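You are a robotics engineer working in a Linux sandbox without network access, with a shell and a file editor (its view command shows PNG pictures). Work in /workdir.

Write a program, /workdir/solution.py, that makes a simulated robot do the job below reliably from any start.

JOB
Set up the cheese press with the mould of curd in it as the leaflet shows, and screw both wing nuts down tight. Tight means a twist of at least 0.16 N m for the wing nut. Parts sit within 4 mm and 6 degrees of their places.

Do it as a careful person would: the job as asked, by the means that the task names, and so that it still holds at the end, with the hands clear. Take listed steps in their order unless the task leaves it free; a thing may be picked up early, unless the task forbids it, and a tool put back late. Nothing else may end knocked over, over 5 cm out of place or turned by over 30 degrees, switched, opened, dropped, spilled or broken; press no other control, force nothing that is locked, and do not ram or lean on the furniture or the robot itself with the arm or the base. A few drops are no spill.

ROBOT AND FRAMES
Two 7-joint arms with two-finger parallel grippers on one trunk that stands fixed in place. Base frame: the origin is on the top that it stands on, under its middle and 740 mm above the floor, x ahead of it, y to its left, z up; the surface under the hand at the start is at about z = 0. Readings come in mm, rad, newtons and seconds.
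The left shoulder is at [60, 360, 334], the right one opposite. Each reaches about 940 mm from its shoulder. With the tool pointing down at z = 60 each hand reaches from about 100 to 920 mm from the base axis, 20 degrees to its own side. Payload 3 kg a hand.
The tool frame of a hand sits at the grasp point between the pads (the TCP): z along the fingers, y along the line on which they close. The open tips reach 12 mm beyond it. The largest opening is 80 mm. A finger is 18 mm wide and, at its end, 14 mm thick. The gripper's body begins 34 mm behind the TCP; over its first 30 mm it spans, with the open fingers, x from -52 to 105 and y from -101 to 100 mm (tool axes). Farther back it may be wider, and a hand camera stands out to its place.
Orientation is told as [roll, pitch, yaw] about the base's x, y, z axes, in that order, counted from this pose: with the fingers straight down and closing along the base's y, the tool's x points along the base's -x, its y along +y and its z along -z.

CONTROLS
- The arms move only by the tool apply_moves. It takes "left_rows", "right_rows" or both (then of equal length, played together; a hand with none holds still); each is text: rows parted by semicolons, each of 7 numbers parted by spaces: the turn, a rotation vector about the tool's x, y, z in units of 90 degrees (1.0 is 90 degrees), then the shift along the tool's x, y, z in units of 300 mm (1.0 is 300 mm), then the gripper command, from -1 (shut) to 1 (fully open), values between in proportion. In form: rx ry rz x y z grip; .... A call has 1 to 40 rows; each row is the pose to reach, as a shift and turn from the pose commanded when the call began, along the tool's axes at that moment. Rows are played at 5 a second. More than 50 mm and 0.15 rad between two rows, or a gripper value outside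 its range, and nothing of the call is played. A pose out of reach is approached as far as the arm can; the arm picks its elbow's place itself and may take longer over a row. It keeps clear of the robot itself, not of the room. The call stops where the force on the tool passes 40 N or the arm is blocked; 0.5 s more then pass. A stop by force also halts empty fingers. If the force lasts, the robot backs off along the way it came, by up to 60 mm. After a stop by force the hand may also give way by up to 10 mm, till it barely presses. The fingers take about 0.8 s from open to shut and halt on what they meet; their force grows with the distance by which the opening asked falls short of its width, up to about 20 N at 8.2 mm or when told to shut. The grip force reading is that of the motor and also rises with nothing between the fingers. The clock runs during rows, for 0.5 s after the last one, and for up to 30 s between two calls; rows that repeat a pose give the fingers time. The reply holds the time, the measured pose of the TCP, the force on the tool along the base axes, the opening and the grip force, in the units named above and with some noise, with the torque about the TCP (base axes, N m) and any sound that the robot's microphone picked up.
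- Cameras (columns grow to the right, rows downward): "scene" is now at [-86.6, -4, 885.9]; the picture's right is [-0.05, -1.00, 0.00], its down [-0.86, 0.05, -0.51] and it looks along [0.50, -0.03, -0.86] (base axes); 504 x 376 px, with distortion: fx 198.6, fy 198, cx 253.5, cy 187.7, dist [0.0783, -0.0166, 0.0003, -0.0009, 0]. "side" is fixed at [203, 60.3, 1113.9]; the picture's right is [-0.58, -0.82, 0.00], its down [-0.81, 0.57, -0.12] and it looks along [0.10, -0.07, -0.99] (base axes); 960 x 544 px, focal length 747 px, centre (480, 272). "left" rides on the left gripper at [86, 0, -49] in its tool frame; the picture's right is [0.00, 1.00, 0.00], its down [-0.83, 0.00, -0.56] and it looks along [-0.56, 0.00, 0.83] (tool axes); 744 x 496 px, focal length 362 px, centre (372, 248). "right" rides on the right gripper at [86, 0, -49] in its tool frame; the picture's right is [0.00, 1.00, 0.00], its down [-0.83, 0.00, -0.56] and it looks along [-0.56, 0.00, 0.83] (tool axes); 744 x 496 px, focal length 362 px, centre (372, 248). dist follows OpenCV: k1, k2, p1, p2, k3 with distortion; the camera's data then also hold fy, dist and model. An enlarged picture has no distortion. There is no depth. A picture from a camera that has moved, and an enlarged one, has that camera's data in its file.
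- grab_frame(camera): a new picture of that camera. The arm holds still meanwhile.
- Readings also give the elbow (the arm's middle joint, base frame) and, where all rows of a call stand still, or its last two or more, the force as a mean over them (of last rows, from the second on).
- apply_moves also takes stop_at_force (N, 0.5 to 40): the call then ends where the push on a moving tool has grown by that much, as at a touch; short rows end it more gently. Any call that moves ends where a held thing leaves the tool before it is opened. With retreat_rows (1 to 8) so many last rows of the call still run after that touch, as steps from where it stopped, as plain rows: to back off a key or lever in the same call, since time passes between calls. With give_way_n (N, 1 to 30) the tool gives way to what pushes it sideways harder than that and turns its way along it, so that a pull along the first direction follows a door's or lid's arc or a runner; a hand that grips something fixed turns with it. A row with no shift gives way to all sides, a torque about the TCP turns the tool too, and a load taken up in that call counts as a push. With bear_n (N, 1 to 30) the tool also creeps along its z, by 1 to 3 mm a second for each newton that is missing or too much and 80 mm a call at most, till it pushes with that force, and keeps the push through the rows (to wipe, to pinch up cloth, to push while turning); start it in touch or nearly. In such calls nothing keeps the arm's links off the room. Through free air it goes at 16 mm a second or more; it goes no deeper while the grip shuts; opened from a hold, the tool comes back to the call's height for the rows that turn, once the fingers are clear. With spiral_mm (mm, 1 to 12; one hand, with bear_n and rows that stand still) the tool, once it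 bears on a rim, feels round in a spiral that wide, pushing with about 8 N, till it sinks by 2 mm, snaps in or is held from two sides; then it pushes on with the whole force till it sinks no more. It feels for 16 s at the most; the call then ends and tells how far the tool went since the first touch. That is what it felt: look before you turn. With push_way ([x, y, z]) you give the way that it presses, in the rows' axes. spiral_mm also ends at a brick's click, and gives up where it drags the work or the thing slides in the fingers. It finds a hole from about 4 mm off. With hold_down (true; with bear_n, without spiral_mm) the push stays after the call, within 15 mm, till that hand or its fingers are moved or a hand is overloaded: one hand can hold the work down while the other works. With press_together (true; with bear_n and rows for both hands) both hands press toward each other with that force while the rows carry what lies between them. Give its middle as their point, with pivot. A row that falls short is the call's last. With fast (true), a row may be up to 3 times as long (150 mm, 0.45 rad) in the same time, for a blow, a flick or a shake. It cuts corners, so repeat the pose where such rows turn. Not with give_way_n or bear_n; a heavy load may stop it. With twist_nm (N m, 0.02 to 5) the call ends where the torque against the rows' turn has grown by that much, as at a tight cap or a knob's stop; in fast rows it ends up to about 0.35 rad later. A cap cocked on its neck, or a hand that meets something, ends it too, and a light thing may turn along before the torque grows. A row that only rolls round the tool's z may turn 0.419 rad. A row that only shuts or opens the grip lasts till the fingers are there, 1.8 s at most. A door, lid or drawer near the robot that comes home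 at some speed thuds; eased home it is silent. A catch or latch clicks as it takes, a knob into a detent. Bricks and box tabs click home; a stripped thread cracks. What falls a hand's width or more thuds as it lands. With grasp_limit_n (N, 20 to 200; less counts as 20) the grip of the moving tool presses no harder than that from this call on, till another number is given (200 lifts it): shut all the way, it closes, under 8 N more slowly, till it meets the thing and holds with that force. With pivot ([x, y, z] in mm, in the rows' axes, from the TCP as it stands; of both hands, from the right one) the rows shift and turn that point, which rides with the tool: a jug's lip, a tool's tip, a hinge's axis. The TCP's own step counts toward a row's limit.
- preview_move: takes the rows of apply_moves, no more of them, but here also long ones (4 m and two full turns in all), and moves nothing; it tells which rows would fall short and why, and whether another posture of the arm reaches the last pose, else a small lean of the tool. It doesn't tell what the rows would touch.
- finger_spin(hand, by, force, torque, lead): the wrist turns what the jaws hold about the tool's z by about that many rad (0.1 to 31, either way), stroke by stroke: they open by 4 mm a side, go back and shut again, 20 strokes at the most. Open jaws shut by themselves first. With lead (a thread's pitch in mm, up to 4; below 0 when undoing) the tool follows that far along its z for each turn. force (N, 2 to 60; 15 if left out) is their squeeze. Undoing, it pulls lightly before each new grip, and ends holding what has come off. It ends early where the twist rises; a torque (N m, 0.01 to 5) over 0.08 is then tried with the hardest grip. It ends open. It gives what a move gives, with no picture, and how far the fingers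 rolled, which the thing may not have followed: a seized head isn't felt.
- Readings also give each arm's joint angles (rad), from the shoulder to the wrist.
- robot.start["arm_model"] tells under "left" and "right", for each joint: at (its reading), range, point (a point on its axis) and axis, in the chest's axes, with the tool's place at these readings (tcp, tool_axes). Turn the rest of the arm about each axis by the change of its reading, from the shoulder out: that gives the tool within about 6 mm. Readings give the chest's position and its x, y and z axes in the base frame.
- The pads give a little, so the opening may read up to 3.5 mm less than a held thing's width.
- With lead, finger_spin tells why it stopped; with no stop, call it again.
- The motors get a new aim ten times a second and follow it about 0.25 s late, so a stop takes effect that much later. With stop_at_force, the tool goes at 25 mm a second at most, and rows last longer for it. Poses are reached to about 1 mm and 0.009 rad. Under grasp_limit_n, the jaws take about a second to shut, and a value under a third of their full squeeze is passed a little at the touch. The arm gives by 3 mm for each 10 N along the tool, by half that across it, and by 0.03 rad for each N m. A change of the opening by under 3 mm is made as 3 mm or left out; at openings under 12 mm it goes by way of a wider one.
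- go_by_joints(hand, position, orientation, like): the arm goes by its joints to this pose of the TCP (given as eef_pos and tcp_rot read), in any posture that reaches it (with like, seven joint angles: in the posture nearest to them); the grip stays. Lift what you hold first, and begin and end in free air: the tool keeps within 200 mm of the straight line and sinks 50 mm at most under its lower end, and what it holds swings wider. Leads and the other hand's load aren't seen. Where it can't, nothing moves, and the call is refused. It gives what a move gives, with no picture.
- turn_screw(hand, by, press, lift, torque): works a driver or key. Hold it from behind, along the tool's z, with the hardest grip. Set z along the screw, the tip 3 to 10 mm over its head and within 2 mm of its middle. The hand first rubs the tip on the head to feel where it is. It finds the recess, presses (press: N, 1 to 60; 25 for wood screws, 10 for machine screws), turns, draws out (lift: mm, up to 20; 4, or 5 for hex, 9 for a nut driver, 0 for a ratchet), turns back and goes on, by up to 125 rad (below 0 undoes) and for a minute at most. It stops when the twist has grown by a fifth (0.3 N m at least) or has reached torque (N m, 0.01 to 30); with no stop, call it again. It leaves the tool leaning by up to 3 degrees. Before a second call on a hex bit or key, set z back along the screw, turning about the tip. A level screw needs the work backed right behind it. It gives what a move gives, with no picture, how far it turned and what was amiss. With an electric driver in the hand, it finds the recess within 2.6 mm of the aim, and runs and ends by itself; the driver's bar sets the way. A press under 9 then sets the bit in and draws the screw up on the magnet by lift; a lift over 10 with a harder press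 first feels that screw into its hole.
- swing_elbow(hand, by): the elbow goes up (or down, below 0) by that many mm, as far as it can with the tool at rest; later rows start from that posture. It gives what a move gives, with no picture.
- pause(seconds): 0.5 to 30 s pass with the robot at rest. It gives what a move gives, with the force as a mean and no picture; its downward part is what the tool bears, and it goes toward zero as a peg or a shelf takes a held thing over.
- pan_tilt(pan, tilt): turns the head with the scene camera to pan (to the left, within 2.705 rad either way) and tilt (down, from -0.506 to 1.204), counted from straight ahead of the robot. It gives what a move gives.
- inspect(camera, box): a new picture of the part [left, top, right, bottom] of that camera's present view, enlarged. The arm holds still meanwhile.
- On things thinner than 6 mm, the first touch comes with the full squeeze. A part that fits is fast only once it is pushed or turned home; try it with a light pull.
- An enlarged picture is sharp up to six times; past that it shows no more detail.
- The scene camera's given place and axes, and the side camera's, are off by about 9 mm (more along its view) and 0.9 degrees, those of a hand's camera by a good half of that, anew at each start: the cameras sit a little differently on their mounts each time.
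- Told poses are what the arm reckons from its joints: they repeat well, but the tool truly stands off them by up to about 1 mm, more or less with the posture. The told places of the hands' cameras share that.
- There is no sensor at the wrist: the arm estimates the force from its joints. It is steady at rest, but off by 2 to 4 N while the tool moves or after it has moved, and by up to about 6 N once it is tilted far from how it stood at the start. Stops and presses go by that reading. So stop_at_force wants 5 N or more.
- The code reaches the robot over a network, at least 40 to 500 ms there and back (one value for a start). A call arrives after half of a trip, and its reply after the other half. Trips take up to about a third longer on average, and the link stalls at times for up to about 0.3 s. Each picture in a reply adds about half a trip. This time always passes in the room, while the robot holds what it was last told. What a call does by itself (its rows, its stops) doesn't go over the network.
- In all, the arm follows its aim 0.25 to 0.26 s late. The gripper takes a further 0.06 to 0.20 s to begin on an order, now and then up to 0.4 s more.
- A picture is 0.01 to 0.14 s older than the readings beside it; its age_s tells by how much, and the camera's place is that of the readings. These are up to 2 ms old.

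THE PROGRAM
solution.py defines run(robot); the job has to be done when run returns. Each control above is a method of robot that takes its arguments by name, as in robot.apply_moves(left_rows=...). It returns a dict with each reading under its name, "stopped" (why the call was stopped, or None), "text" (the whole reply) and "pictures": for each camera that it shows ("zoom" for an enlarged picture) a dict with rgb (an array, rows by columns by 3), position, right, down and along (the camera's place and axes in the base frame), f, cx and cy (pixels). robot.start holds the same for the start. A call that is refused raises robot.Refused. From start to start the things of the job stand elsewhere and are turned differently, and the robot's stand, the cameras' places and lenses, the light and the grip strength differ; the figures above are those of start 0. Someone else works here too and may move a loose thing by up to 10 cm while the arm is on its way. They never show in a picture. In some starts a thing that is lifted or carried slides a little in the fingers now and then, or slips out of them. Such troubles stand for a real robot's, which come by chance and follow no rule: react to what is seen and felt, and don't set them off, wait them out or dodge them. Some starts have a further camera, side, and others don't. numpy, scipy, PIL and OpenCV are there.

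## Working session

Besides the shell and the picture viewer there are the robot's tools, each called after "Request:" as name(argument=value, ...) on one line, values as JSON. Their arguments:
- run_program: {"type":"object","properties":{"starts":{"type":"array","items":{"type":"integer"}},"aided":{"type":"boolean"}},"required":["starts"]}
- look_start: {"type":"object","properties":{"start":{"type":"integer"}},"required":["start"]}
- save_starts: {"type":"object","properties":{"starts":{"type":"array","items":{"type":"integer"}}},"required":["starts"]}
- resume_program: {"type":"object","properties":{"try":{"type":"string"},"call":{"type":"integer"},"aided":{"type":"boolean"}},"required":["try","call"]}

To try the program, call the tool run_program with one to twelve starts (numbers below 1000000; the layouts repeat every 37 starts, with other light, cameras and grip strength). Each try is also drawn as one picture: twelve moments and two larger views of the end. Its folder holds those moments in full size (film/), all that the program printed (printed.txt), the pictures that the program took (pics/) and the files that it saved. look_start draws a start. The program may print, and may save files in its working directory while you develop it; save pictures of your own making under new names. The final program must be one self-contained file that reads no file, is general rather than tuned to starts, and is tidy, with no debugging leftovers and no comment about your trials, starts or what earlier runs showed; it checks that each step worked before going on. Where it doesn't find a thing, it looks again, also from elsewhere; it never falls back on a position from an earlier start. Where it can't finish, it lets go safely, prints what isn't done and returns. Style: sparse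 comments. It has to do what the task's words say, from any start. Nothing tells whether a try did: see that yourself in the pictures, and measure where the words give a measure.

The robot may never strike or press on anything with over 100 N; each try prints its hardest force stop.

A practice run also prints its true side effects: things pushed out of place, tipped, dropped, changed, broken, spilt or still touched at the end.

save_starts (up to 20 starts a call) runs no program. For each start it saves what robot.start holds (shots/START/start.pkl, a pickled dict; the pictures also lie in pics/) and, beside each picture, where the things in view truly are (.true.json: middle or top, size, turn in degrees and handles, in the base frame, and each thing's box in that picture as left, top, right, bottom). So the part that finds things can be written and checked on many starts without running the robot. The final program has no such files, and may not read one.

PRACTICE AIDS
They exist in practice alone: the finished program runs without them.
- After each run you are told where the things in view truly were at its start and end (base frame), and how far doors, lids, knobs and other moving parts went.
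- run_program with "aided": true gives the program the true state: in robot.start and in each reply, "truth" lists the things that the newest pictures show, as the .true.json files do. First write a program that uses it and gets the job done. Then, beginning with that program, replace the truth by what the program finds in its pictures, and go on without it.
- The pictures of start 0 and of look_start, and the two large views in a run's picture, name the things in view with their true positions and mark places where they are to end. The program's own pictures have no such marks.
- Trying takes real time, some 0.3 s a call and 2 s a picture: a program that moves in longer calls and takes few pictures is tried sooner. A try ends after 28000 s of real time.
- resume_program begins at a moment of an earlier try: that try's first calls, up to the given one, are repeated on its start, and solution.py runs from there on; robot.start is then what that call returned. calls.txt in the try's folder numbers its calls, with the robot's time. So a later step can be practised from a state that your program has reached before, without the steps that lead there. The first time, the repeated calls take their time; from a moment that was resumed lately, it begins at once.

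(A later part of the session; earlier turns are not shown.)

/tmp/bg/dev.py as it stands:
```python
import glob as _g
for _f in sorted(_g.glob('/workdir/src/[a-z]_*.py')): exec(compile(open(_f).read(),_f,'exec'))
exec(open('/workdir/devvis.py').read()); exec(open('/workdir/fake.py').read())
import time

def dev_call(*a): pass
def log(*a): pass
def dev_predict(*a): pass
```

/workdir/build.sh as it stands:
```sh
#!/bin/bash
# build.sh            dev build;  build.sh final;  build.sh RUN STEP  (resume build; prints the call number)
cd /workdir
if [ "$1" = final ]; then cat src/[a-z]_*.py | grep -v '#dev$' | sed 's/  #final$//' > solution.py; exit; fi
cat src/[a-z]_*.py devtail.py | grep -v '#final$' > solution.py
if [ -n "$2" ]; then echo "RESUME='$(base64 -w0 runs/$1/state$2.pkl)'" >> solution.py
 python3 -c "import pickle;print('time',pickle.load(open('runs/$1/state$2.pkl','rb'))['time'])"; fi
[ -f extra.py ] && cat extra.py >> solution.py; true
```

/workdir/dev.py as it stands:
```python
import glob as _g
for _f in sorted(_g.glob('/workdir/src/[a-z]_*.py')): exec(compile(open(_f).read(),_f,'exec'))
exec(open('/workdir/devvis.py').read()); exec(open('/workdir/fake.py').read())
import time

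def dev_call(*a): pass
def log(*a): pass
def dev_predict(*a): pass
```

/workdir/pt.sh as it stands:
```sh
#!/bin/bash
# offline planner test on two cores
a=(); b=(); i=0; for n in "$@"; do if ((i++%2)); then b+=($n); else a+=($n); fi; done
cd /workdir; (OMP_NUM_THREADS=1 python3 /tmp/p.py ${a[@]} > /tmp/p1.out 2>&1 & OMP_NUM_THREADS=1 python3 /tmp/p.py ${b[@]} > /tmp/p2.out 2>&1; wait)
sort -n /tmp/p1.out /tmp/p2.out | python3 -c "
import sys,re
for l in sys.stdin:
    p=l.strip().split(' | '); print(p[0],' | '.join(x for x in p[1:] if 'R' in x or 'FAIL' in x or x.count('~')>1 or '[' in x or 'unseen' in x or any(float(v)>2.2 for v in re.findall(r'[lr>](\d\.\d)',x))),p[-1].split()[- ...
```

```bash
cd /workdir && cat src/e_arm.py
```

```text
# ---------------------------------------------------------- the robot's body

# Spheres (x, y, z, radius) that cover each link of the right arm, in its own frame. The left arm is its mirror image.
LINK_BALLS = [np.array(balls, float) for balls in (
    [(0, 0, -170, 62), (0, 0, -110, 62), (0, -30, -50, 66), (0, -70, 0, 62), (0, 0, 0, 62)],
    [(0, 0, 70, 62), (0, -50, 35, 66), (0, -110, 0, 66), (0, -170, 0, 64)],
    [(0, 0, -100, 62), (20, 10, -55, 64), (82, 55, 0, 58), (50, 35, -25, 64), (82, 10, 0, 58)],
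    [(0, 0, 55, 58), (-40, 35, 30, 64), (-82, 75, 0, 64), (-82, 115, 0, 62)],
    [(0, 0, -225, 62), (0, 30, -185, 58), (0, 65, -135, 42), (0, 85, -90, 38), (0, 92, -45, 42),
     (0, 80, 0, 52), (0, 35, 0, 52)],
    [(0, 0, 10, 52), (45, 10, 5, 52), (88, 35, 0, 50), (88, -15, 0, 50)])]
LINK_RADII = np.concatenate(LINK_BALLS)[:, 3]
SHOULDER_BALLS = len(LINK_BALLS[0]) + len(LINK_BALLS[1])
FOREARM_BALLS = len(LINK_BALLS[4]) + len(LINK_BALLS[5])

HAND_BALLS = np.array(
    [(0, y, -54, 21) for y in np.linspace(-82, 82, 13)]
    + [(0, y, -80, 25) for y in np.linspace(-78, 78, 7)]
    + [(x, y, z, 8) for x in (-44, -32) for y in (-7, 7) for z in (-44, -55, -66)]
    + [(90, 0, -56, 20), (72, 0, -68, 10), (58, 0, -74, 10), (44, 0, -80, 10), (30, 0, -85, 10)]
    + [(0, 0, -95, 36), (0, 0, -127, 52), (0, 0, -160, 52)]
    + [(x, y, -120, 22) for x in (-13, 13) for y in (-70, -48, 48, 70)], float)
TIP_POINTS = np.array([p for p in itertools.product(
    np.linspace(-9, 9, 5), np.linspace(0, 14, 4), np.linspace(-6, 12, 5))
    if abs(p[0]) == 9 or p[1] in (0, 14) or p[2] == 12])
FINGER_BALLS = np.array([(0, 12, -13, 9), (0, 16, -22, 10), (0, 17, -32, 10)], float)
# The robot itself keeps these spheres on a hand off the arms' feet, so a third of the usual margins will do for them.
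GUARD_BALLS = np.array([(86, 0, -49, 24), (-40, 0, -40, 38),
                        (0, 42, -16, 44), (0, -42, -16, 44), (0, 82, -54, 39), (0, -82, -54, 39)])
HAND_MARGIN, TIP_MARGIN, LINK_MARGIN, ARM_MARGIN, TRAVEL_MARGIN = 2, 1.2, 10, 18, 22
FELL_SHORT, LOST_HOLD = "it fell short", "left the tool"
HOME = np.array([0, -0.3, 0, -2.2, 0, 2.0, 0])
PARKED = np.array([0, -0.6, 0, -1.3, 0, 1.0, 0])
JOINT_WEIGHTS = np.array([1.2, 1.2, 0.8, 1, 0.5, 0.5, 0.3])


def hand_balls(opening, fine=True):
    tip = np.column_stack([TIP_POINTS, np.full(len(TIP_POINTS), TIP_MARGIN)]) if fine else [(0, 7, 3, 15)]
    finger = np.vstack([tip, FINGER_BALLS]) + (0, opening / 2, 0, 0)
    return np.vstack([HAND_BALLS + (0, 0, 0, HAND_MARGIN), finger, finger * (1, -1, 1, 1)])


def hand_clearance(obstacles, poses, opening):
    balls = hand_balls(opening)
    return clearance(obstacles, spread(poses, balls[:, :3]), balls[:, 3], 8)


def fingers(opening):
    h = opening / 2
    outlines = [[(h - 0.5, -8), (h + 16, -8), (h + 15, 13), (h - 0.5, 13)],
                [(h + 1, -6), (h + 8, -45), (h + 32, -45), (h + 28, -20), (h + 16, -6)]]
    sideways = pose(R=np.column_stack([EY, EZ, EX]))
    return Model([Prism(outline, -10, 10, frame=spin(EZ, angle) @ sideways)
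                  for outline in outlines for angle in (0, PI)])


def camera_pose(picture):
    R = np.column_stack([picture["right"], picture["down"], picture["along"]])
    return pose(picture["position"], Rotation.from_matrix(R).as_matrix())


class Setback(Exception):
    """A step went wrong in a way that another attempt may mend."""


class Refusal(Setback):
    """The robot has turned a call down."""


class Stuck(Setback):
    """A hand can't go back the way it came."""


def joint_distance(a, b):
    return norm((a - b) * JOINT_WEIGHTS)


class Route:
    """Postures between which an arm can go straight by its joints, from where it is to a goal."""

    def __init__(self, arm, goal, obstacles, barred):
        self.arm, self.obstacles, self.barred, self.riders = arm, obstacles, barred, arm.riders()
        self.ends = np.array([arm.q, goal])
        chain, lifted = arm.chain, [self.ends]
        tools = chain.tool(self.ends)
        self.ups = tools[:, 2, :3] if arm.held and arm.held.model.stays_level else None
        for _ in range(8):
            tools[:, 2, 3] += 25
            lifted.append(np.clip(chain.follow(lifted[-1], tools)[0], chain.low + 0.1, chain.high - 0.1))
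        lifted, gaps = np.array(lifted), self.gaps(np.vstack(lifted)).reshape(-1, 2)
        usable = np.minimum.accumulate(gaps) >= np.minimum(gaps[0], 2)
        self.anchors, self.anchor_gaps, self.widening = lifted[usable], gaps[usable], 40
        self.trees = [[list(lifted[:k + 1, end]) for k in np.flatnonzero(usable[:, end])] for end in (0, 1)]

    def gaps(self, q):
        room = self.arm.clearance(q, self.obstacles, self.riders)
        if self.ups is not None:
            room[(self.arm.chain.tool(q)[:, 2, :3] @ self.ups.T).max(1) < np.cos(0.4)] = -np.inf
        for barred in self.barred:
            room[joint_distance(q, barred) < min(0.4, 0.7 * joint_distance(self.ends, barred).min())] = -np.inf
        return room

    def reach(self, a, b):
        """The share of a straight way that is free. The margin may be short only near the ends and over them."""
        q = np.linspace(a, b, int(joint_distance(a, b) / 0.03) + 2)[1:]
        needed = self.anchor_gaps - 2 + self.widening * joint_distance(q[:, None], self.anchors)
        return np.logical_and.accumulate(self.gaps(q) >= np.minimum(needed.min(1), TRAVEL_MARGIN)).mean()

    def grow(self, tree, target):
        """Extends the nearest of a tree's paths toward a posture, and tells whether it got there."""
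        path = tree[np.argmin(joint_distance(np.array([path[-1] for path in tree]), target))]
        share = self.reach(path[-1], target)
        if share > 0:
            tree.append(path + [path[-1] + (target - path[-1]) * (1 if share == 1 else 0.7 * share)])
        return share == 1

    def sample(self, tree, scatter):
        chain, rng = self.arm.chain, self.arm.rng
        q = tree[rng.integers(len(tree))][-1] + rng.normal(size=(12, 7)) * scatter
        for _ in range(0 if self.ups is None else 3):
            T = chain.tool(q)
            T[:, :3, :3] = turn(np.cross(T[:, :3, :3] @ self.ups[0], EZ)) @ T[:, :3, :3]
            q = chain.follow(q, T, (1, 1))[0]
        q = np.clip(q, chain.low + 0.1, chain.high - 0.1)
        return q[np.argmax(self.gaps(q))]

    def shortened(self, path):
        for _ in range(4):
            path, kept = hops(path, 2) + path[-1:], [0]
            while kept[-1] < len(path) - 1:
                k = kept[-1]
                skips = (j for j in range(len(path) - 1, k + 1, -1) if self.reach(path[k], path[j]) == 1)
                kept.append(next(skips, k + 1))
            path = [path[k] for k in kept[::-1]]
        return path

    def search(self):
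        if self.reach(*self.ends) == 1:
            return list(self.ends)
        for count in range(500):
            own, other = self.trees[count % 2], self.trees[1 - count % 2]
            self.widening = 40 if count < 150 else 15
            if count > 1:
                self.grow(own, self.sample(own, min(0.2 + count / 300, 0.6)))
            if self.grow(other, own[-1][-1]):
                return self.shortened(self.trees[0][-1] + self.trees[1][-1][-2::-1])
        raise Setback(f"no free way for the {self.arm.side} arm")


class Arm:
    """One arm with its gripper and camera."""

    def __init__(self, room, side):
        self.room, self.side, self.robot = room, side, room.robot
        self.chain = Chain(side, self.robot.start)
        self.aim, self.jaws, self.held, self.grasp = self.T, 80.0, None, None
        self.camera = Camera(inv(self.T) @ camera_pose(self.robot.start["pictures"][side]))
        self.rng, self.way_out = np.random.default_rng(0), []
        mirror = 1 if side == "right" else -1
        self.foot = Thing(Model([Cylinder(80, 0, 175, at=(5, 6 * mirror))]), pose(self.chain.shoulder * (1, 1, 0)))
        self.links = [balls[:, :3] * ((1, 1, mirror) if k % 2 else (1, mirror, 1))
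                      for k, balls in enumerate(LINK_BALLS)]

    def reading(self, name):
        return np.array(self.room.readings[f"{self.side}_{name}"])

    @property
    def T(self):
        return pose(self.reading("eef_pos"), Rotation.from_euler("xyz", self.reading("tcp_rot")).as_matrix() @ DOWN)

    @property
    def q(self):
        return self.chain.from_reading(self.reading("joint angles"))

    @property
    def opening(self):
        return float(self.reading("opening"))

    @property
    def other(self):
        return next(arm for arm in self.room.arms if arm is not self)

    def present_grasp(self):
        part, grasp = self.held.model, self.grasp
        T = part.nearest_alike(self.held.T, inv(grasp.T), part is NUT)
        return Grasp(inv(T), grasp.width, grasp.ajar, grasp.cost, grasp.final)

    # Checks

    def link_centres(self, frames):
        return np.concatenate([spread(T, centres) for T, centres in zip(frames, self.links)], -2)

    def body(self, q=None):
        frames, hand = self.chain.frames(self.q if q is None else q), hand_balls(80, False)
        return Balls(np.vstack([self.link_centres(frames), apply(frames[7], hand[:, :3])]),
                     np.concatenate([LINK_RADII, hand[:, 3]]) + ARM_MARGIN)

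    def clearance(self, q, obstacles, riders=None):
        """The gap that the links, and any spheres that ride on the tool, keep at each posture."""
        frames = self.chain.frames(q)
        centres, radii = self.link_centres(frames), LINK_RADII + LINK_MARGIN
        hand = HAND_BALLS[::2] if riders is None else riders
        outer = np.concatenate([centres[..., -FOREARM_BALLS:, :], spread(frames[7], hand[:, :3])], -2)
        sizes = np.concatenate([radii[-FOREARM_BALLS:], hand[:, 3] + 6])
        own = (norm(outer[..., None, :] - centres[..., None, :SHOULDER_BALLS, :])
               - sizes[:, None] - LINK_RADII[:SHOULDER_BALLS]).min((-1, -2))
        if riders is not None:
            centres = np.concatenate([centres, outer[..., FOREARM_BALLS:, :]], -2)
            radii = np.concatenate([radii, hand[:, 3]])
        feet = clearance([self.foot, self.other.foot], spread(frames[7], GUARD_BALLS[:, :3]), GUARD_BALLS[:, 3])
        things = clearance(obstacles, centres[..., SHOULDER_BALLS:, :], radii[SHOULDER_BALLS:])
        return np.min([own, 3 * feet, things], 0)

    def riders(self):
        balls = hand_balls(self.opening, False)
        if self.held is None:
            return balls
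        cover = self.held.model.cover
        return np.vstack([balls, np.column_stack([apply(self.held.T, cover[:, :3]), cover[:, 3]])])

    def trace(self, q, poses, obstacles, least=0):
        """Follows tool poses (..., steps, 4, 4) from postures q: the end postures and the room to spare.

        Nearness to a joint's limit and brisk joint motion count as want of room.
        """
        room = np.full(len(q), np.inf)
        q = q.copy()
        for k in range(poses.shape[-3]):
            live = np.flatnonzero(room > least)
            if len(live):
                step = poses[k] if poses.ndim == 3 else poses[live, k]
                new, miss = self.chain.follow(q[live], step)
                spare = np.min([self.clearance(new, obstacles), (self.chain.slack(new) - 0.1) * 150,
                                (0.36 - abs(new - q[live])[:, :6].max(1)) * 150, (1 - miss) * 100], 0)
                room[live], q[live] = np.minimum(room[live], spare), new
        return q, room

    def can_follow(self, poses, obstacles, room=-4):
        return self.trace(self.q[None], np.array(in_steps(self.aim, poses, 25, 0.15)), obstacles, room)[1][0] > room

    def best_leg(self, legs, costs, obstacles):
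        """The cheapest of some straight approaches that the arm can follow: cost, index, first posture."""
        best = (np.inf, None, None)
        order = np.argsort(costs)
        for batch in (order[k:k + 16] for k in range(0, len(order), 16)):
            if costs[batch[0]] > best[0] - 0.6:
                break
            ends, index = self.chain.postures(legs[batch, -1], 0.09, 0.11)
            if not len(ends):
                continue
            index = batch[index]
            room = np.minimum(self.clearance(ends, obstacles), (self.chain.slack(ends) - 0.1) * 150)
            ranked = np.argsort(costs[index] + self.strain(ends, room))
            ranked = ranked[room[ranked] > 0]
            for few in (ranked[k:k + size] for k, size in ((0, 40), (40, 160), (200, 600))):
                if not len(few) or best[0] < np.inf and few[0] != ranked[0]:
                    break
                q, spare = self.trace(ends[few], legs[index[few], ::-1], obstacles)
                kept = [k for k in np.argsort(costs[index[few]] + self.strain(q, spare)) if spare[k] > 0][:20]
                if kept:
                    q, chosen = q[kept], index[few][kept]
                    swung = np.vstack([q + way * 0.08 * self.chain.self_motion(q) for way in (-1, 1)])
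                    forward = self.trace(swung, legs[np.tile(chosen, 2)], obstacles)[1].reshape(2, -1).min(0)
                    cost = costs[chosen] + self.strain(q, np.minimum(spare[kept], forward))
                    cost[forward <= 0] = np.inf
                    if cost.min() < best[0]:
                        best = (cost.min(), chosen[cost.argmin()], q[cost.argmin()])
        return best

    def strain(self, q, room):
        """The cost of postures that are odd, far off, near the shoulder's singularity or short of room."""
        return (0.25 * joint_distance(q, HOME) + 0.1 * joint_distance(q, self.q)
                + 3 * np.maximum(0.15 - abs(q[:, 1]), 0) + np.clip(1 - room / 25, 0, 2))

    # Motions

    def call(self, control, **arguments):
        try:
            reply = getattr(self.robot, control)(**arguments)
        except self.robot.Refused as refusal:
            raise Refusal(f"{control} was refused: {refusal}")
        self.room.readings = {**self.room.readings, **reply}
        stop = reply.get("stopped")
        dev_call(self, control, arguments, reply)  #dev
        if stop:
            self.aim = self.T
            if LOST_HOLD in stop and self.held:
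                self.held = None
                raise Setback("the part slipped out of the fingers")
        return stop

    def play(self, steps, jaws=None, **options):
        """Plays tool poses as rows and tells why they were stopped, if they were."""
        jaws = [self.jaws] * len(steps) if jaws is None else jaws
        for k in range(0, len(steps), 40):
            rows = []
            for T, opening in zip(steps[k:k + 40], jaws[k:k + 40]):
                D = inv(self.aim) @ T
                row = [*rotvec(D[:3, :3]) / (PI / 2), *D[:3, 3] / 300, np.clip(opening / 40 - 1, -1, 1)]
                rows.append(" ".join(f"{value:.6f}" for value in row))
            dev_predict(self, steps[k:k + 40])  #dev
            before = self.aim
            stop = self.call("apply_moves", **{f"{self.side}_rows": ";".join(rows)}, **options)
            self.jaws = opening
            if stop and "on the row's line" in stop:
                self.aim = nearest_on([before, *steps[k:k + 40]], self.T)
            if stop:
                return stop
            self.aim = T
            if "bear_n" in options:
                self.aim = T @ pose(EZ * (inv(T) @ self.T)[2, 3])
            elif gap(self.T, T)[0] > 6 or "out of reach" in self.room.readings["text"]:
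                log("  FELL SHORT", gap(self.T, T), self.q, self.room.readings["text"][:600])  #dev
                self.aim = self.T
                return FELL_SHORT
        return None

    def feel(self, *poses, speed=25, force=7):
        """Moves until the tool touches something, and tells whether it did."""
        stop = self.play(in_steps(self.aim, poses, speed / 5, 0.05), stop_at_force=force)
        if stop and "force" not in stop:
            raise Setback(f"the {self.side} arm stopped: {stop}")
        return stop is not None

    def move(self, *poses, speed=70):
        stop = self.play(in_steps(self.aim, poses, speed / 5, 0.1))
        if stop:
            raise Setback(f"the {self.side} arm stopped: {stop}")

    def grip(self, opening):
        if abs(opening - self.jaws) > 0.5 or self.held is None and abs(opening - self.opening) > 3:
            self.play([self.aim], [opening])

    def back_out(self):
        """Leaves tight quarters the way the hand came in."""
        way, self.way_out = self.way_out, []
        for T in way:
            if T[2, 3] > self.aim[2, 3] - 3 and self.feel(T, force=14):
                self.way_out = way
                raise Stuck(f"the {self.side} hand is caught")

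    def go_straight(self, q, obstacles):
        """Goes to a posture by the joints or, where the robot refuses that, by rows. Tells whether it got there."""
        T = self.chain.tool(q)
        angles = Rotation.from_matrix(T[:3, :3] @ DOWN).as_euler("xyz")
        try:
            stop = self.call("go_by_joints", hand=self.side, position=T[:3, 3].tolist(),
                             orientation=angles.tolist(), like=self.chain.to_reading(q).tolist())
            self.aim = self.T if stop else T
        except Refusal:
            log("  refused", self.side, self.q, q, self.other.q)  #dev
            poses = self.chain.tool(np.linspace(self.q, q, 12)[1:])
            if not self.can_follow(poses, obstacles):
                return False
            stop = self.play(in_steps(self.aim, poses, 20, 0.1))
        if stop and stop != FELL_SHORT:
            raise Setback(f"the {self.side} arm stopped: {stop}")
        return not stop and norm(self.body().centres - self.body(q).centres).max() < 50

    def travel(self, goal, obstacles):
        barred = []
        for _ in range(4):
            path = Route(self, goal, obstacles, barred).search()
            steps = [q for a, b in zip(path, path[1:]) for q in np.linspace(a, b, int(joint_distance(a, b)) + 2)[1:]]
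            log("  route", self.side, len(steps), round(sum(joint_distance(a, b) for a, b in zip(path, path[1:])), 1), "direct", round(joint_distance(path[0], goal), 1)) if len(path) > 2 else 0  #dev
            missed = next((q for q in steps if not self.go_straight(q, obstacles)), None)
            if missed is None:
                return
            barred.append(missed)
        raise Setback(f"the {self.side} arm doesn't get to where it should")

    def look(self, around=None, margin=8):
        """A picture from the hand's camera, enlarged to take in the given points."""
        whole = View(self.robot.start["pictures"][self.side], self.T, self.camera)
        share = 1
        if around is not None:
            around = np.vstack([around + margin * way for way in np.vstack([np.eye(3), -np.eye(3)])])
            uv = np.clip(whole.project(around)[0], 0, whole.size)
            share = max((np.ptp(uv, axis=0) / whole.size).max(), 1 / 5)
        if share > 0.8:
            picture = self.robot.grab_frame(camera=self.side)["pictures"][self.side]
        else:
            size = whole.size * share
            corner = np.clip((uv.min(0) + uv.max(0) - size) / 2, 0, whole.size - size)
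            frame = np.rint([*corner, *corner + size]).astype(int).tolist()
            picture = self.robot.inspect(camera=self.side, box=frame)["pictures"]["zoom"]
        tool = pose(self.T[:3, 3], (camera_pose(picture) @ inv(self.camera.told))[:3, :3])
        held = [self.held.carried(tool)] if self.held else []
        return View(picture, tool, self.camera, [Thing(fingers(self.opening), tool)] + held)


def nearest_on(poses, T):
    """The pose on a path that is nearest to a given one."""
    options = []
    for A, B in zip(poses, poses[1:]):
        way = (B - A)[:3, 3]
        options.append(between(A, B, np.clip((T - A)[:3, 3] @ way / (way @ way + 1e-9), 0, 1)))
    return min(options, key=lambda option: gap(option, T) @ np.array([1, 50]))


def in_steps(start, poses, shift, angle):
    steps = []
    for end in poses:
        far, wide = gap(start, end)
        count = int(max(far / shift, wide / angle)) + 1
        steps += [between(start, end, k / count) for k in range(1, count + 1)]
        start = end
    return steps
```

```bash
cd /workdir; cat > solution.py <<'E'
def run(robot):
    pass
E
```

```text
(no output)
```

Request:
resume_program(try="055_start241", call=383)

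```text
start 241: the program ran to its end; ended at 671 s after 0 calls; force stops 0; side effects: press bar is still touched; picture: runs/060_start241/film.png
truly, at the start (base frame, mm): cheese press frame middle [303.0, -19.0, 133.0], turned 9.0 degrees; whey dish middle [305.0, 225.0, 24.0], turned -90.0 degrees; drain plate middle [462.0, 225.0, 23.0], turned -90.0 degrees; mould of curd middle [526.0, -370.0, 55.0], turned -112.0 degrees; round follower middle [285.0, -320.0, 26.0], turned -90.0 degrees; pusher block middle [435.0, -519.0, 20.0], turned -3.0 degrees; wooden press bar middle [380.0, 108.0, 31.0], turned 0.0 degrees; metal top bar middle [380.0, -228.0, 26.0], turned 0.0 degrees; thick washer middle [260.0, -420.0, 24.0], turned -90.0 degrees; thick washer middle [366.0, -420.0, 24.0], turned -90.0 degrees; pressure spring middle [182.0, 327.0, 16.0], turned -9.0 degrees; thick washer middle [313.0, -420.0, 24.0], turned -90.0 degrees; thick washer middle [419.0, -420.0, 24.0], turned -90.0 degrees; pressure spring middle [325.0, 330.0, 28.0], turned -90.0 degrees; wing nut middle [420.0, 327.0, 24.0], turned -90.0 degrees; wing nut middle [490.0, 356.0, 22.0], turned 127.0 degrees
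truly, at the end (base frame, mm): cheese press frame middle [302.0, -18.0, 133.0], turned 9.0 degrees; whey dish middle [304.0, -18.0, 53.0], turned -96.0 degrees; drain plate middle [303.0, -17.0, 57.0], turned -111.0 degrees; mould of curd middle [303.0, -16.0, 97.0], turned -74.0 degrees; round follower middle [302.0, -14.0, 123.0], turned -141.0 degrees; pusher block middle [302.0, -14.0, 147.0], turned -25.0 degrees; wooden press bar middle [300.0, -18.0, 233.0], turned -171.0 degrees; metal top bar middle [380.0, -228.0, 26.0], turned 0.0 degrees; thick washer middle [260.0, -420.0, 24.0], turned -90.0 degrees; thick washer middle [366.0, -420.0, 24.0], turned -90.0 degrees; pressure spring middle [182.0, 327.0, 16.0], turned -9.0 degrees; thick washer middle [313.0, -420.0, 24.0], turned -90.0 degrees; thick washer middle [419.0, -420.0, 24.0], turned -90.0 degrees; pressure spring middle [325.0, 330.0, 28.0], turned -90.0 degrees; wing nut middle [420.0, 327.0, 24.0], turned -90.0 degrees; wing nut middle [494.0, 365.0, 17.0], turned 147.0 degrees
```

```bash
cd /workdir && ./build.sh && cat /tmp/p.py | head -70
```

```text
exec(open('dev.py').read())
def truth(n):
    out=[]
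    for f in sorted(glob.glob(f'shots/{n}/pics/*.true.json')):
        for t in json.load(open(f))['things']:
            if t['name'] in KIND and not any(o['name']==t['name'] and o['centre']==t['centre'] for o in out): out.append(t)
    return out
def world(n):
    tr=truth(n); r=Room(Fake(n))
    if not any('wooden' in t['name'] for t in tr) or not any('metal' in t['name'] for t in tr): return None
    M=true_mat(tr); r.mat=Thing(MAT,M); th=[]
    for t in tr:
        x=true_thing(t,M)
        if x.model is NUT and t['tilt']>60:
            R=turn(EZ*np.radians(t['yaw']))@(turn(EX*np.radians(t['tilt'])) if t['tilt']>100 else turn(EY*(.3 if t['foot_top_z'][0]<5 else 0))@ON_SIDE)
            Rs=[R]+([turn(R[:,2]*-.6)@R,turn(R[:,2]*.6)@R] if t['tilt']<100 and t['foot_top_z'][0]<5 else [])
            Rs=[R for R in Rs if abs(R[2,0])<.5]
            x=max((Thing(NUT,pose(np.array(t['centre'])-R@NUT.middle,R)) for R in Rs),key=lambda x:(apply(x.T,NUT.body)[:,2]-ground(r.mat,apply(x.T,NUT.body))).min())
        th.append(x)
    r.frame=[t for t in th if t.model is FRAME][0]; r.loose=[t for t in th if t.model is not FRAME]
    r.furniture=[block(-400,1000,-1200,1200,-50,0),block(0,120,25,515,-20,345,at=M@pose((157.5,0,0),turn(EY*.42))),block(-155,155,-420,420,-10,12,at=M),block(365,900,-1200,1200,0,1100,at=M)]+rests_under(r.loose)
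    for a in r.arms: r.robot.q[a.side]=PARKED.copy()
    r.readings={**r.readings,**r.robot.r()}
    return r
def desc(w):
    G=w.leg[-1]; return f"{w.arm.side[0]}{w.cost:.1f}"
def pitch(g): return int(round(np.degrees(np.arcsin(np.clip(g.T[2,0],-1,1)))))
if __name__=='__main__':
  for n in [int(a) for a in sys.argv[1:]]:
    r=world(n)
    if r is None: print(n,'skip'); continue
    P=Planner(r); line=''; T0=time.time()
    for k in range(len(STEPS)):
        seat=Seat(k,r.stacked); line+=' | '+seat.part.name[:4]; t0=time.time()
        for hop in range(4):
            c=[t for t in r.loose if t.model is seat.part]
            if not c: line+=' unseen'; break
            try: thing,way,rests=P.next_move(c,seat)
            except Setback as e: line+=f' FAIL@{c[0].middle.round()}'; r.loose.remove(c[0]); break
            line+=f' {desc(way)}p{pitch(way.grasp)}'+'S'*bool(way.grasp.wide!=way.grasp.ajar)+'R'*way.grasp.rough
            if rests is None:
                w=P.place(way.arm,way.grasp,seat,thing); line+=f'>{w.cost:.1f}'; r.loose.remove(thing)
                if seat.part is WASHER: line+=f'd{(r.frame.back@w.leg[-1]@inv(w.grasp.T))[2,3]-seat.z:.0f}'
                break
            w=P.put_down(way.arm,way.grasp,rests,thing); T=w.leg[-1]@inv(w.grasp.T); R=T[:3,:3].copy(); T[2,2]=np.clip(T[2,2],-1,1)
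            if R[2,2]>.9: R=level(T)
            elif seat.part is NUT: R=axes(R[:,2]*(1,1,0),EZ*np.sign(R[2,1]))@turn(EZ*.3)
            r.loose[r.loose.index(thing)]=Thing(seat.part,set_down(seat.part,R,apply(T,seat.part.middle)[None],r.mat)[0]); line+=f'~{np.degrees(np.arccos(T[2,2])):.0f}'
        if time.time()-t0>15: line+=f' [{time.time()-t0:.0f}s]'
        r.stacked.append(Thing(seat.part,seat.T))
    print(n,line,round(time.time()-T0),flush=True)
```

```bash
cd /workdir && ./pt.sh $(seq 0 36) > /tmp/pt_all.out 2>&1; cat /tmp/pt_all.out | cut -c1-260
```

```text
Still running in the background as job /tmp/bash_jobs.1000/56220f0eff1d (pid 16577).
```

```bash
cd /workdir; ls /tmp/bash_jobs.1000/56220f0eff1d; wc -l /tmp/p1.out /tmp/p2.out; cat /tmp/pt_all.out | cut -c1-260; pgrep -af p.py
```

```text
pid
rc
stderr
stdout
waiter
   19 /tmp/p1.out
   18 /tmp/p2.out
   37 total
0   50
1  spri l2.4p0~90 l1.1p-50>0.6 | wing l1.5p70~23 l0.9p0>0.8 [15s] 63 63
2  wing l0.9p0~90 l1.2p70~23 r0.5p0>1.0 [32s] 79 79
3  wing l1.5p-30~0 r0.7p0>0.9 [19s] 77 77
4   50
5   55
6  spri l0.8p0~90 r1.0p66>0.6 [17s] | spri r2.5p0~90 l1.5p-50>0.6 [15s] | wing l1.1p70~23 l0.9p0>0.4 [17s] | wing l1.1p70~23 l0.9p0>1.4 [15s] 106 106
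7  wing l1.6p-30~0 r0.8p0>0.9 [17s] 68 68
8   54
9  spri l1.6p0~90 l1.0p66>0.6 [20s] | wing l2.4p0~90 l0.7p-80~90 l1.6p70~23 l0.4p0>1.8 [68s] 130 130
10  wash r2.5p0>0.8d8 | wing l1.2p-40~11 l0.7p0>0.6 [24s] | wing l0.7p2R~143 r1.3p70~23 r0.6p0>0.4 [49s] 116 116
11  foll r2.5p15>1.0 | wing l1.9p-30~0 l0.5p0>0.4 [18s] | wing l0.7p0~90 l1.3p70~23 l0.5p0>0.7 [53s] 120 120
12   49
13  foll r2.4p58~0 r0.7p15>0.6 | wing r1.0p0~90 l1.2p70~23 l0.5p0>0.4 [34s] 81 81
14  spri r2.3p51>0.5 61
15   48
16  wing l0.4p-80~90 l1.1p70~23 r0.4p0>0.5 [60s] | wing l1.1p0~90 l1.3p70~23 r0.4p0>0.7 [34s] 141 141
17  wing l1.5p-30~0 r0.5p0>0.5 [16s] 65 65
18   49
19  wing l0.5p-90~90 r1.3p70~23 r0.5p0>1.1 [47s] 83 83
20  wing l0.6p0~90 l1.4p70~23 r0.5p0>0.5 [47s] | wing l0.9p0~90 l1.5p70~23 r0.5p0>0.7 [32s] 135 135
21  wash r2.5p0>0.8d8 | wing l0.8p0~90 l1.3p70~23 l0.5p0>0.6 [63s] | wing l1.3p0~90 l1.3p70~23 l0.5p0>0.4 [37s] 142 142
22  wing l0.7p0~90 l1.3p70~23 l0.4p0>1.4 [28s] 82 82
23  wash r2.8p15>1.0d8 52
24  wing l1.4p-40~11 l0.8p0>0.5 [15s] 65 65
25  wing l1.7p70~23 r0.8p0>0.9 [18s] | wing l1.2p0S~90 l1.5p70~23 l1.4p0>0.7 [42s] 121 121
26  wing l1.3p-40~11 l1.4p0>0.6 [21s] 73 73
27  wash r0.7p30>1.3d16 [15s] 56
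28   63
29  spri l2.6p53>0.5 47
30  spri r2.5p53>0.6 | wash r2.5p0>0.8d8 | wing l1.4p-40~11 r0.6p0>0.8 [15s] | wing r1.3p0~90 l1.1p70~23 l0.5p0>0.4 [47s] 101 101
31  wash r0.7p30>1.3d16 [16s] | wing l0.4p-80~90 l1.6p70~23 l0.5p0>1.4 [35s] 85 85
32  wing r1.0p0~90 r1.2p70~23 l0.7p0>1.5 [57s] 106 106
33   50
34  wash r2.5p0>0.8d8 | wing r1.2p0~90 l1.1p70~23 l0.6p0>0.6 [39s] | wing l2.0p0~90 l1.3p70~23 l0.4p0>0.4 [28s] 102 102
35   49
36  wing l0.6p0~90 l1.1p70~23 l0.5p0>0.3 [41s] 85 85
```

```bash
cd /workdir && rm -f extra.py; ./build.sh final; python3 /tmp/lint.py; python3 -c "import ast;ast.parse(open('solution.py').read())"; grep -nE 'dev_|log\(|#dev|open\(|pickle' solution.py; wc -l solution.py; cp solution.py /tmp/final_v2.py; cp -r src /tmp/src_v2; python3 -c "
import random
s=[506466,95671,632972,872568,659709,829197]+[random.SystemRandom().randrange(1000,1000000) for _ in range(10)]
print([(a,a%37) for a in s])"
```

```text
once: []
undefined: set()
unused in own_edges {'eye'}
attrs never read set()
620:    red, green, blue = np.moveaxis(np.log(rgb + np.float32(4)), -1, 0)
2400 solution.py
[(506466, 10), (95671, 26), (632972, 13), (872568, 34), (659709, 36), (829197, 27), (854557, 5), (785770, 1), (215222, 30), (369753, 12), (288157, 1), (616832, 5), (383302, 19), (851275, 16), (680070, 10), (892649, 24)]
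```

Request:
run_program(starts=[506466,95671,632972,872568,659709,829197])

```text
start 506466: the program ran to its end; ended at 2043 s after 1126 calls; force stops 0; side effects: none; picture: runs/061_start506466/film.png
truly, at the start (base frame, mm): cheese press frame middle [318.0, -60.0, 135.0], turned -90.0 degrees; whey dish middle [184.0, 231.0, 19.0], turned 165.0 degrees; drain plate middle [462.0, 225.0, 23.0], turned -90.0 degrees; mould of curd middle [553.0, -343.0, 52.0], turned -96.0 degrees; round follower middle [285.0, -320.0, 26.0], turned -90.0 degrees; pusher block middle [488.0, -457.0, 40.0], turned 86.0 degrees; wooden press bar middle [380.0, 108.0, 31.0], turned 0.0 degrees; metal top bar middle [380.0, -228.0, 26.0], turned 0.0 degrees; thick washer middle [260.0, -420.0, 24.0], turned -90.0 degrees; thick washer middle [366.0, -420.0, 24.0], turned -90.0 degrees; pressure spring middle [197.0, 43.0, 16.0], turned -28.0 degrees; thick washer middle [313.0, -420.0, 24.0], turned -90.0 degrees; thick washer middle [419.0, -420.0, 24.0], turned -90.0 degrees; pressure spring middle [325.0, 330.0, 28.0], turned -90.0 degrees; wing nut middle [413.0, 348.0, 22.0], turned 20.0 degrees; wing nut middle [495.0, 372.0, 11.0], turned -161.0 degrees
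truly, at the end (base frame, mm): cheese press frame middle [318.0, -60.0, 135.0], turned -90.0 degrees; whey dish middle [317.0, -60.0, 55.0], turned 3.0 degrees; drain plate middle [316.0, -59.0, 59.0], turned 178.0 degrees; mould of curd middle [316.0, -58.0, 98.0], turned -131.0 degrees; round follower middle [316.0, -58.0, 125.0], turned -105.0 degrees; pusher block middle [316.0, -58.0, 148.0], turned 93.0 degrees; wooden press bar middle [318.0, -60.0, 185.0], turned -90.0 degrees; metal top bar middle [318.0, -60.0, 237.0], turned 90.0 degrees; thick washer middle [318.0, -156.0, 244.0], turned -109.0 degrees; thick washer middle [318.0, -155.0, 197.0], turned -135.0 degrees; pressure spring middle [318.0, -154.0, 217.0], turned -35.0 degrees; thick washer middle [318.0, 35.0, 244.0], turned 135.0 degrees; thick washer middle [318.0, 35.0, 197.0], turned -60.0 degrees; pressure spring middle [318.0, 35.0, 217.0], turned -15.0 degrees; wing nut middle [318.0, 35.0, 262.0], turned -75.0 degrees; wing nut middle [318.0, -155.0, 262.0], turned -75.0 degrees
The press is set up and tight.

start 95671: the program ran to its end; ended at 1614 s after 1084 calls; force stops 0; side effects: none; picture: runs/061_start95671/film.png
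truly, at the start (base frame, mm): cheese press frame middle [262.0, -29.0, 135.0], turned -90.0 degrees; whey dish middle [248.0, 256.0, 24.0], turned -90.0 degrees; drain plate middle [405.0, 256.0, 23.0], turned -90.0 degrees; mould of curd middle [460.0, -297.0, 55.0], turned -157.0 degrees; round follower middle [230.0, -289.0, 26.0], turned -90.0 degrees; pusher block middle [354.0, -259.0, 40.0], turned 12.0 degrees; wooden press bar middle [323.0, 139.0, 31.0], turned 0.0 degrees; metal top bar middle [325.0, -197.0, 26.0], turned 0.0 degrees; thick washer middle [206.0, -390.0, 24.0], turned -90.0 degrees; thick washer middle [312.0, -389.0, 24.0], turned -90.0 degrees; pressure spring middle [143.0, 428.0, 16.0], turned -88.0 degrees; thick washer middle [259.0, -389.0, 24.0], turned -90.0 degrees; thick washer middle [365.0, -389.0, 24.0], turned -90.0 degrees; pressure spring middle [281.0, 372.0, 28.0], turned 149.0 degrees; wing nut middle [337.0, 366.0, 22.0], turned 15.0 degrees; wing nut middle [432.0, 359.0, 24.0], turned -90.0 degrees
truly, at the end (base frame, mm): cheese press frame middle [262.0, -29.0, 135.0], turned -90.0 degrees; whey dish middle [263.0, -29.0, 55.0], turned -44.0 degrees; drain plate middle [262.0, -29.0, 59.0], turned -73.0 degrees; mould of curd middle [261.0, -28.0, 98.0], turned 174.0 degrees; round follower middle [261.0, -27.0, 125.0], turned -14.0 degrees; pusher block middle [261.0, -27.0, 148.0], turned -65.0 degrees; wooden press bar middle [261.0, -29.0, 185.0], turned -90.0 degrees; metal top bar middle [262.0, -30.0, 237.0], turned -90.0 degrees; thick washer middle [262.0, -124.0, 244.0], turned -102.0 degrees; thick washer middle [263.0, -124.0, 197.0], turned -14.0 degrees; pressure spring middle [262.0, -124.0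, 217.0], turned -124.0 degrees; thick washer middle [261.0, 65.0, 244.0], turned -63.0 degrees; thick washer middle [262.0, 66.0, 197.0], turned 1.0 degrees; pressure spring middle [261.0, 66.0, 217.0], turned -143.0 degrees; wing nut middle [263.0, -124.0, 262.0], turned -90.0 degrees; wing nut middle [262.0, 66.0, 262.0], turned -105.0 degrees
The press is set up and tight.

start 632972: the program ran to its end; ended at 1748 s after 1184 calls; force stops 0; side effects: none; picture: runs/061_start632972/film.png
truly, at the start (base frame, mm): cheese press frame middle [318.0, -110.0, 135.0], turned -90.0 degrees; whey dish middle [166.0, 192.0, 18.0], turned 50.0 degrees; drain plate middle [462.0, 175.0, 23.0], turned -90.0 degrees; mould of curd middle [525.0, -374.0, 55.0], turned 178.0 degrees; round follower middle [186.0, -354.0, 20.0], turned -15.0 degrees; pusher block middle [509.0, -559.0, 20.0], turned -180.0 degrees; wooden press bar middle [380.0, 58.0, 31.0], turned 0.0 degrees; metal top bar middle [380.0, -278.0, 26.0], turned 0.0 degrees; thick washer middle [260.0, -470.0, 24.0], turned -90.0 degrees; thick washer middle [366.0, -470.0, 24.0], turned -90.0 degrees; pressure spring middle [191.0, 315.0, 16.0], turned -25.0 degrees; thick washer middle [313.0, -470.0, 24.0], turned -90.0 degrees; thick washer middle [419.0, -470.0, 24.0], turned -90.0 degrees; pressure spring middle [325.0, 280.0, 28.0], turned -90.0 degrees; wing nut middle [420.0, 277.0, 24.0], turned -90.0 degrees; wing nut middle [380.0, 321.0, 11.0], turned -64.0 degrees
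truly, at the end (base frame, mm): cheese press frame middle [318.0, -110.0, 135.0], turned -90.0 degrees; whey dish middle [318.0, -111.0, 55.0], turned 126.0 degrees; drain plate middle [319.0, -110.0, 59.0], turned 165.0 degrees; mould of curd middle [319.0, -109.0, 98.0], turned 134.0 degrees; round follower middle [318.0, -110.0, 125.0], turned 62.0 degrees; pusher block middle [318.0, -109.0, 148.0], turned 34.0 degrees; wooden press bar middle [318.0, -110.0, 185.0], turned 90.0 degrees; metal top bar middle [318.0, -110.0, 237.0], turned 90.0 degrees; thick washer middle [318.0, -205.0, 244.0], turned -105.0 degrees; thick washer middle [318.0, -15.0, 197.0], turned -119.0 degrees; pressure spring middle [317.0, -204.0, 217.0], turned 21.0 degrees; thick washer middle [318.0, -14.0, 244.0], turned 103.0 degrees; thick washer middle [317.0, -205.0, 197.0], turned -64.0 degrees; pressure spring middle [318.0, -15.0, 217.0], turned -167.0 degrees; wing nut middle [318.0, -15.0, 262.0], turned 115.0 degrees; wing nut middle [318.0, -205.0, 262.0], turned 106.0 degrees
The press is set up and tight.

start 872568: the program ran to its end; ended at 2128 s after 1156 calls; force stops 0; side effects: none; picture: runs/061_start872568/film.png
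truly, at the start (base frame, mm): cheese press frame middle [318.0, -60.0, 135.0], turned -90.0 degrees; whey dish middle [305.0, 225.0, 24.0], turned -90.0 degrees; drain plate middle [462.0, 225.0, 23.0], turned -90.0 degrees; mould of curd middle [472.0, -325.0, 55.0], turned -90.0 degrees; round follower middle [285.0, -320.0, 26.0], turned -90.0 degrees; pusher block middle [574.0, -490.0, 20.0], turned 85.0 degrees; wooden press bar middle [380.0, 108.0, 31.0], turned 0.0 degrees; metal top bar middle [380.0, -228.0, 26.0], turned 0.0 degrees; thick washer middle [260.0, -420.0, 24.0], turned -90.0 degrees; thick washer middle [366.0, -420.0, 24.0], turned -90.0 degrees; pressure spring middle [165.0, 239.0, 16.0], turned 75.0 degrees; thick washer middle [313.0, -420.0, 24.0], turned -90.0 degrees; thick washer middle [419.0, -420.0, 24.0], turned -90.0 degrees; pressure spring middle [466.0, 343.0, 28.0], turned -4.0 degrees; wing nut middle [381.0, 368.0, 10.0], turned 14.0 degrees; wing nut middle [307.0, 367.0, 13.0], turned -2.0 degrees
truly, at the end (base frame, mm): cheese press frame middle [317.0, -60.0, 135.0], turned -90.0 degrees; whey dish middle [317.0, -60.0, 55.0], turned -133.0 degrees; drain plate middle [318.0, -60.0, 59.0], turned 165.0 degrees; mould of curd middle [318.0, -60.0, 98.0], turned 30.0 degrees; round follower middle [318.0, -59.0, 125.0], turned 14.0 degrees; pusher block middle [319.0, -59.0, 148.0], turned 123.0 degrees; wooden press bar middle [317.0, -59.0, 185.0], turned -90.0 degrees; metal top bar middle [317.0, -60.0, 237.0], turned 90.0 degrees; thick washer middle [317.0, -155.0, 244.0], turned -179.0 degrees; thick washer middle [318.0, -155.0, 197.0], turned -121.0 degrees; pressure spring middle [317.0, -154.0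, 217.0], turned 120.0 degrees; thick washer middle [317.0, 35.0, 244.0], turned 134.0 degrees; thick washer middle [317.0, 35.0, 197.0], turned -87.0 degrees; pressure spring middle [317.0, 35.0, 217.0], turned -89.0 degrees; wing nut middle [318.0, -155.0, 262.0], turned 121.0 degrees; wing nut middle [317.0, 35.0, 262.0], turned 91.0 degrees
The press is set up and tight.

start 659709: the program ran to its end; ended at 1887 s after 1102 calls; force stops 0; side effects: none; picture: runs/061_start659709/film.png
truly, at the start (base frame, mm): cheese press frame middle [318.0, -160.0, 135.0], turned -90.0 degrees; whey dish middle [205.0, 210.0, 21.0], turned -153.0 degrees; drain plate middle [462.0, 125.0, 23.0], turned -90.0 degrees; mould of curd middle [472.0, -425.0, 55.0], turned -90.0 degrees; round follower middle [285.0, -420.0, 26.0], turned -90.0 degrees; pusher block middle [523.0, -547.0, 40.0], turned -165.0 degrees; wooden press bar middle [380.0, 8.0, 31.0], turned 0.0 degrees; metal top bar middle [380.0, -328.0, 26.0], turned 0.0 degrees; thick washer middle [260.0, -520.0, 24.0], turned -90.0 degrees; thick washer middle [366.0, -520.0, 24.0], turned -90.0 degrees; pressure spring middle [202.0, -40.0, 16.0], turned 147.0 degrees; thick washer middle [313.0, -520.0, 24.0], turned -90.0 degrees; thick washer middle [419.0, -520.0, 24.0], turned -90.0 degrees; pressure spring middle [371.0, 250.0, 28.0], turned -58.0 degrees; wing nut middle [420.0, 227.0, 24.0], turned -90.0 degrees; wing nut middle [500.0, 260.0, 22.0], turned 178.0 degrees
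truly, at the end (base frame, mm): cheese press frame middle [318.0, -160.0, 135.0], turned -90.0 degrees; whey dish middle [318.0, -160.0, 55.0], turned -63.0 degrees; drain plate middle [318.0, -160.0, 59.0], turned -135.0 degrees; mould of curd middle [318.0, -160.0, 98.0], turned -150.0 degrees; round follower middle [318.0, -159.0, 125.0], turned -89.0 degrees; pusher block middle [319.0, -159.0, 148.0], turned -161.0 degrees; wooden press bar middle [318.0, -160.0, 185.0], turned 90.0 degrees; metal top bar middle [318.0, -160.0, 237.0], turned 90.0 degrees; thick washer middle [318.0, -255.0, 244.0], turned -104.0 degrees; thick washer middle [318.0, -255.0, 197.0], turned -65.0 degrees; pressure spring middle [318.0, -254.0, 217.0], turned 161.0 degrees; thick washer middle [318.0, -65.0, 244.0], turned -55.0 degrees; thick washer middle [317.0, -65.0, 197.0], turned -2.0 degrees; pressure spring middle [318.0, -65.0, 217.0], turned -146.0 degrees; wing nut middle [318.0, -65.0, 262.0], turned -75.0 degrees; wing nut middle [318.0, -255.0, 262.0], turned 22.0 degrees
The press is set up and tight.

start 829197: the program ran to its end; ended at 1794 s after 1006 calls; force stops 0; side effects: none; picture: runs/061_start829197/film.png
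truly, at the start (base frame, mm): cheese press frame middle [318.0, 140.0, 135.0], turned -90.0 degrees; whey dish middle [305.0, 425.0, 24.0], turned -90.0 degrees; drain plate middle [462.0, 425.0, 23.0], turned -90.0 degrees; mould of curd middle [379.0, -124.0, 55.0], turned 113.0 degrees; round follower middle [161.0, -213.0, 14.0], turned -9.0 degrees; pusher block middle [345.0, -309.0, 20.0], turned -1.0 degrees; wooden press bar middle [380.0, 308.0, 31.0], turned 0.0 degrees; metal top bar middle [380.0, -28.0, 26.0], turned 0.0 degrees; thick washer middle [260.0, -220.0, 24.0], turned -90.0 degrees; thick washer middle [366.0, -220.0, 24.0], turned -90.0 degrees; pressure spring middle [198.0, 527.0, 16.0], turned -17.0 degrees; thick washer middle [313.0, -220.0, 24.0], turned -90.0 degrees; thick washer middle [419.0, -220.0, 24.0], turned -90.0 degrees; pressure spring middle [344.0, 544.0, 28.0], turned 82.0 degrees; wing nut middle [420.0, 527.0, 24.0], turned -90.0 degrees; wing nut middle [490.0, 527.0, 24.0], turned -90.0 degrees
truly, at the end (base frame, mm): cheese press frame middle [318.0, 140.0, 135.0], turned -90.0 degrees; whey dish middle [318.0, 140.0, 55.0], turned -149.0 degrees; drain plate middle [317.0, 141.0, 59.0], turned -135.0 degrees; mould of curd middle [318.0, 140.0, 98.0], turned -112.0 degrees; round follower middle [317.0, 140.0, 125.0], turned -85.0 degrees; pusher block middle [316.0, 140.0, 148.0], turned 139.0 degrees; wooden press bar middle [317.0, 140.0, 185.0], turned -90.0 degrees; metal top bar middle [318.0, 139.0, 237.0], turned 90.0 degrees; thick washer middle [318.0, 234.0, 244.0], turned -120.0 degrees; thick washer middle [318.0, 45.0, 197.0], turned -12.0 degrees; pressure spring middle [318.0, 45.0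, 217.0], turned -117.0 degrees; thick washer middle [317.0, 45.0, 244.0], turned 1.0 degrees; thick washer middle [318.0, 235.0, 197.0], turned -150.0 degrees; pressure spring middle [317.0, 235.0, 217.0], turned 55.0 degrees; wing nut middle [318.0, 45.0, 262.0], turned -75.0 degrees; wing nut middle [318.0, 235.0, 262.0], turned -90.0 degrees
The press is set up and tight.
```

View /workdir/runs/061_start506466/film.png

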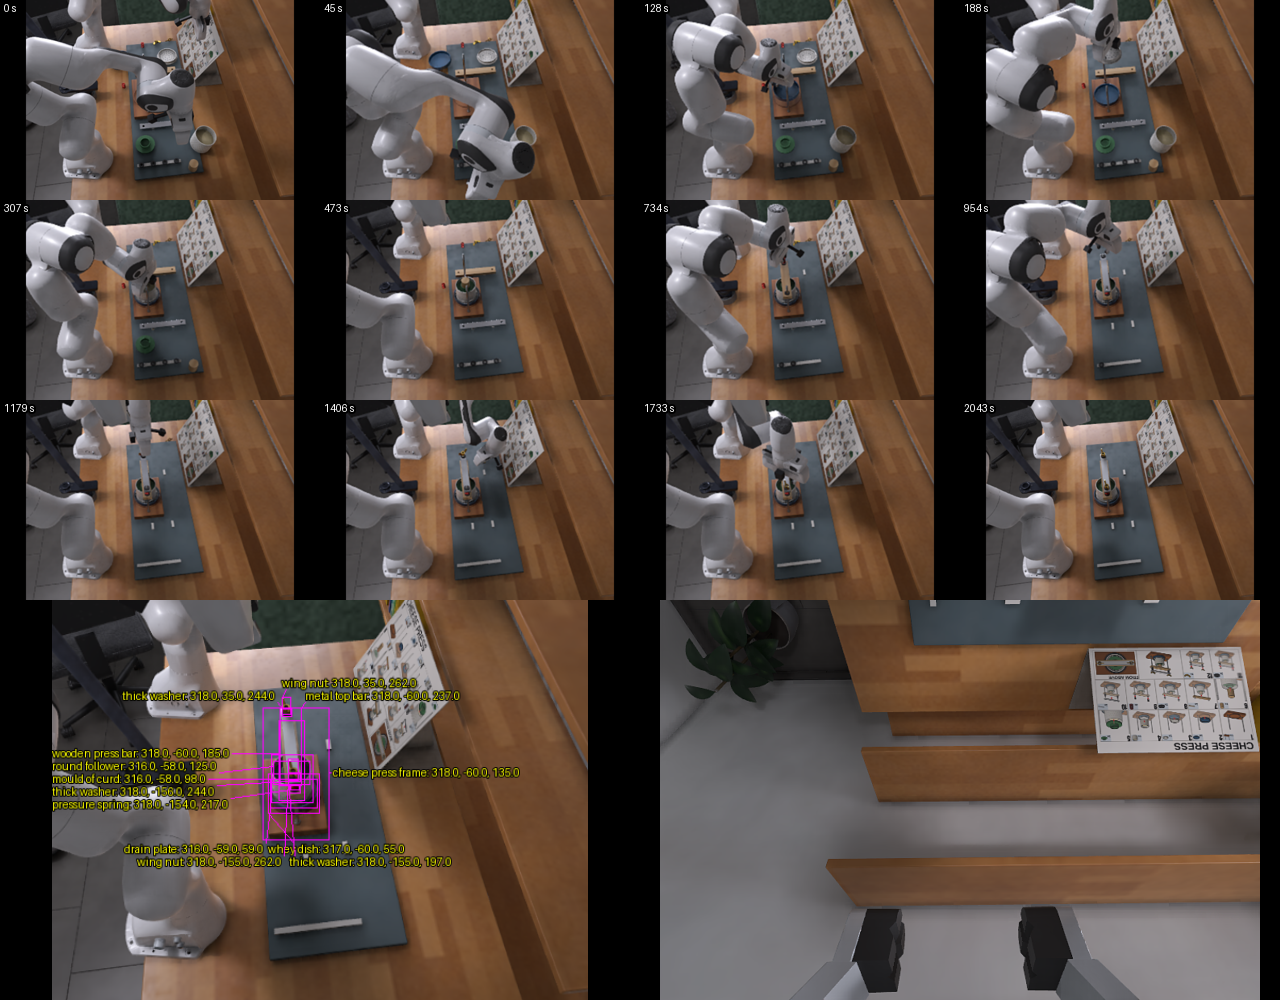

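```bash
cd /workdir; for d in runs/061_*; do echo $d; cat $d/printed.txt | tail -3; ls $d | tr '\n' ' '; echo; done
```

```text
runs/061_start506466
The press is set up and tight.
calls.txt film film.png pics printed.txt solution.py 
runs/061_start632972
The press is set up and tight.
calls.txt film film.png pics printed.txt solution.py 
runs/061_start659709
The press is set up and tight.
calls.txt film film.png pics printed.txt solution.py 
runs/061_start829197
The press is set up and tight.
calls.txt film film.png pics printed.txt solution.py 
runs/061_start872568
The press is set up and tight.
calls.txt film film.png pics printed.txt solution.py 
runs/061_start95671
The press is set up and tight.
calls.txt film film.png pics printed.txt solution.py 
```

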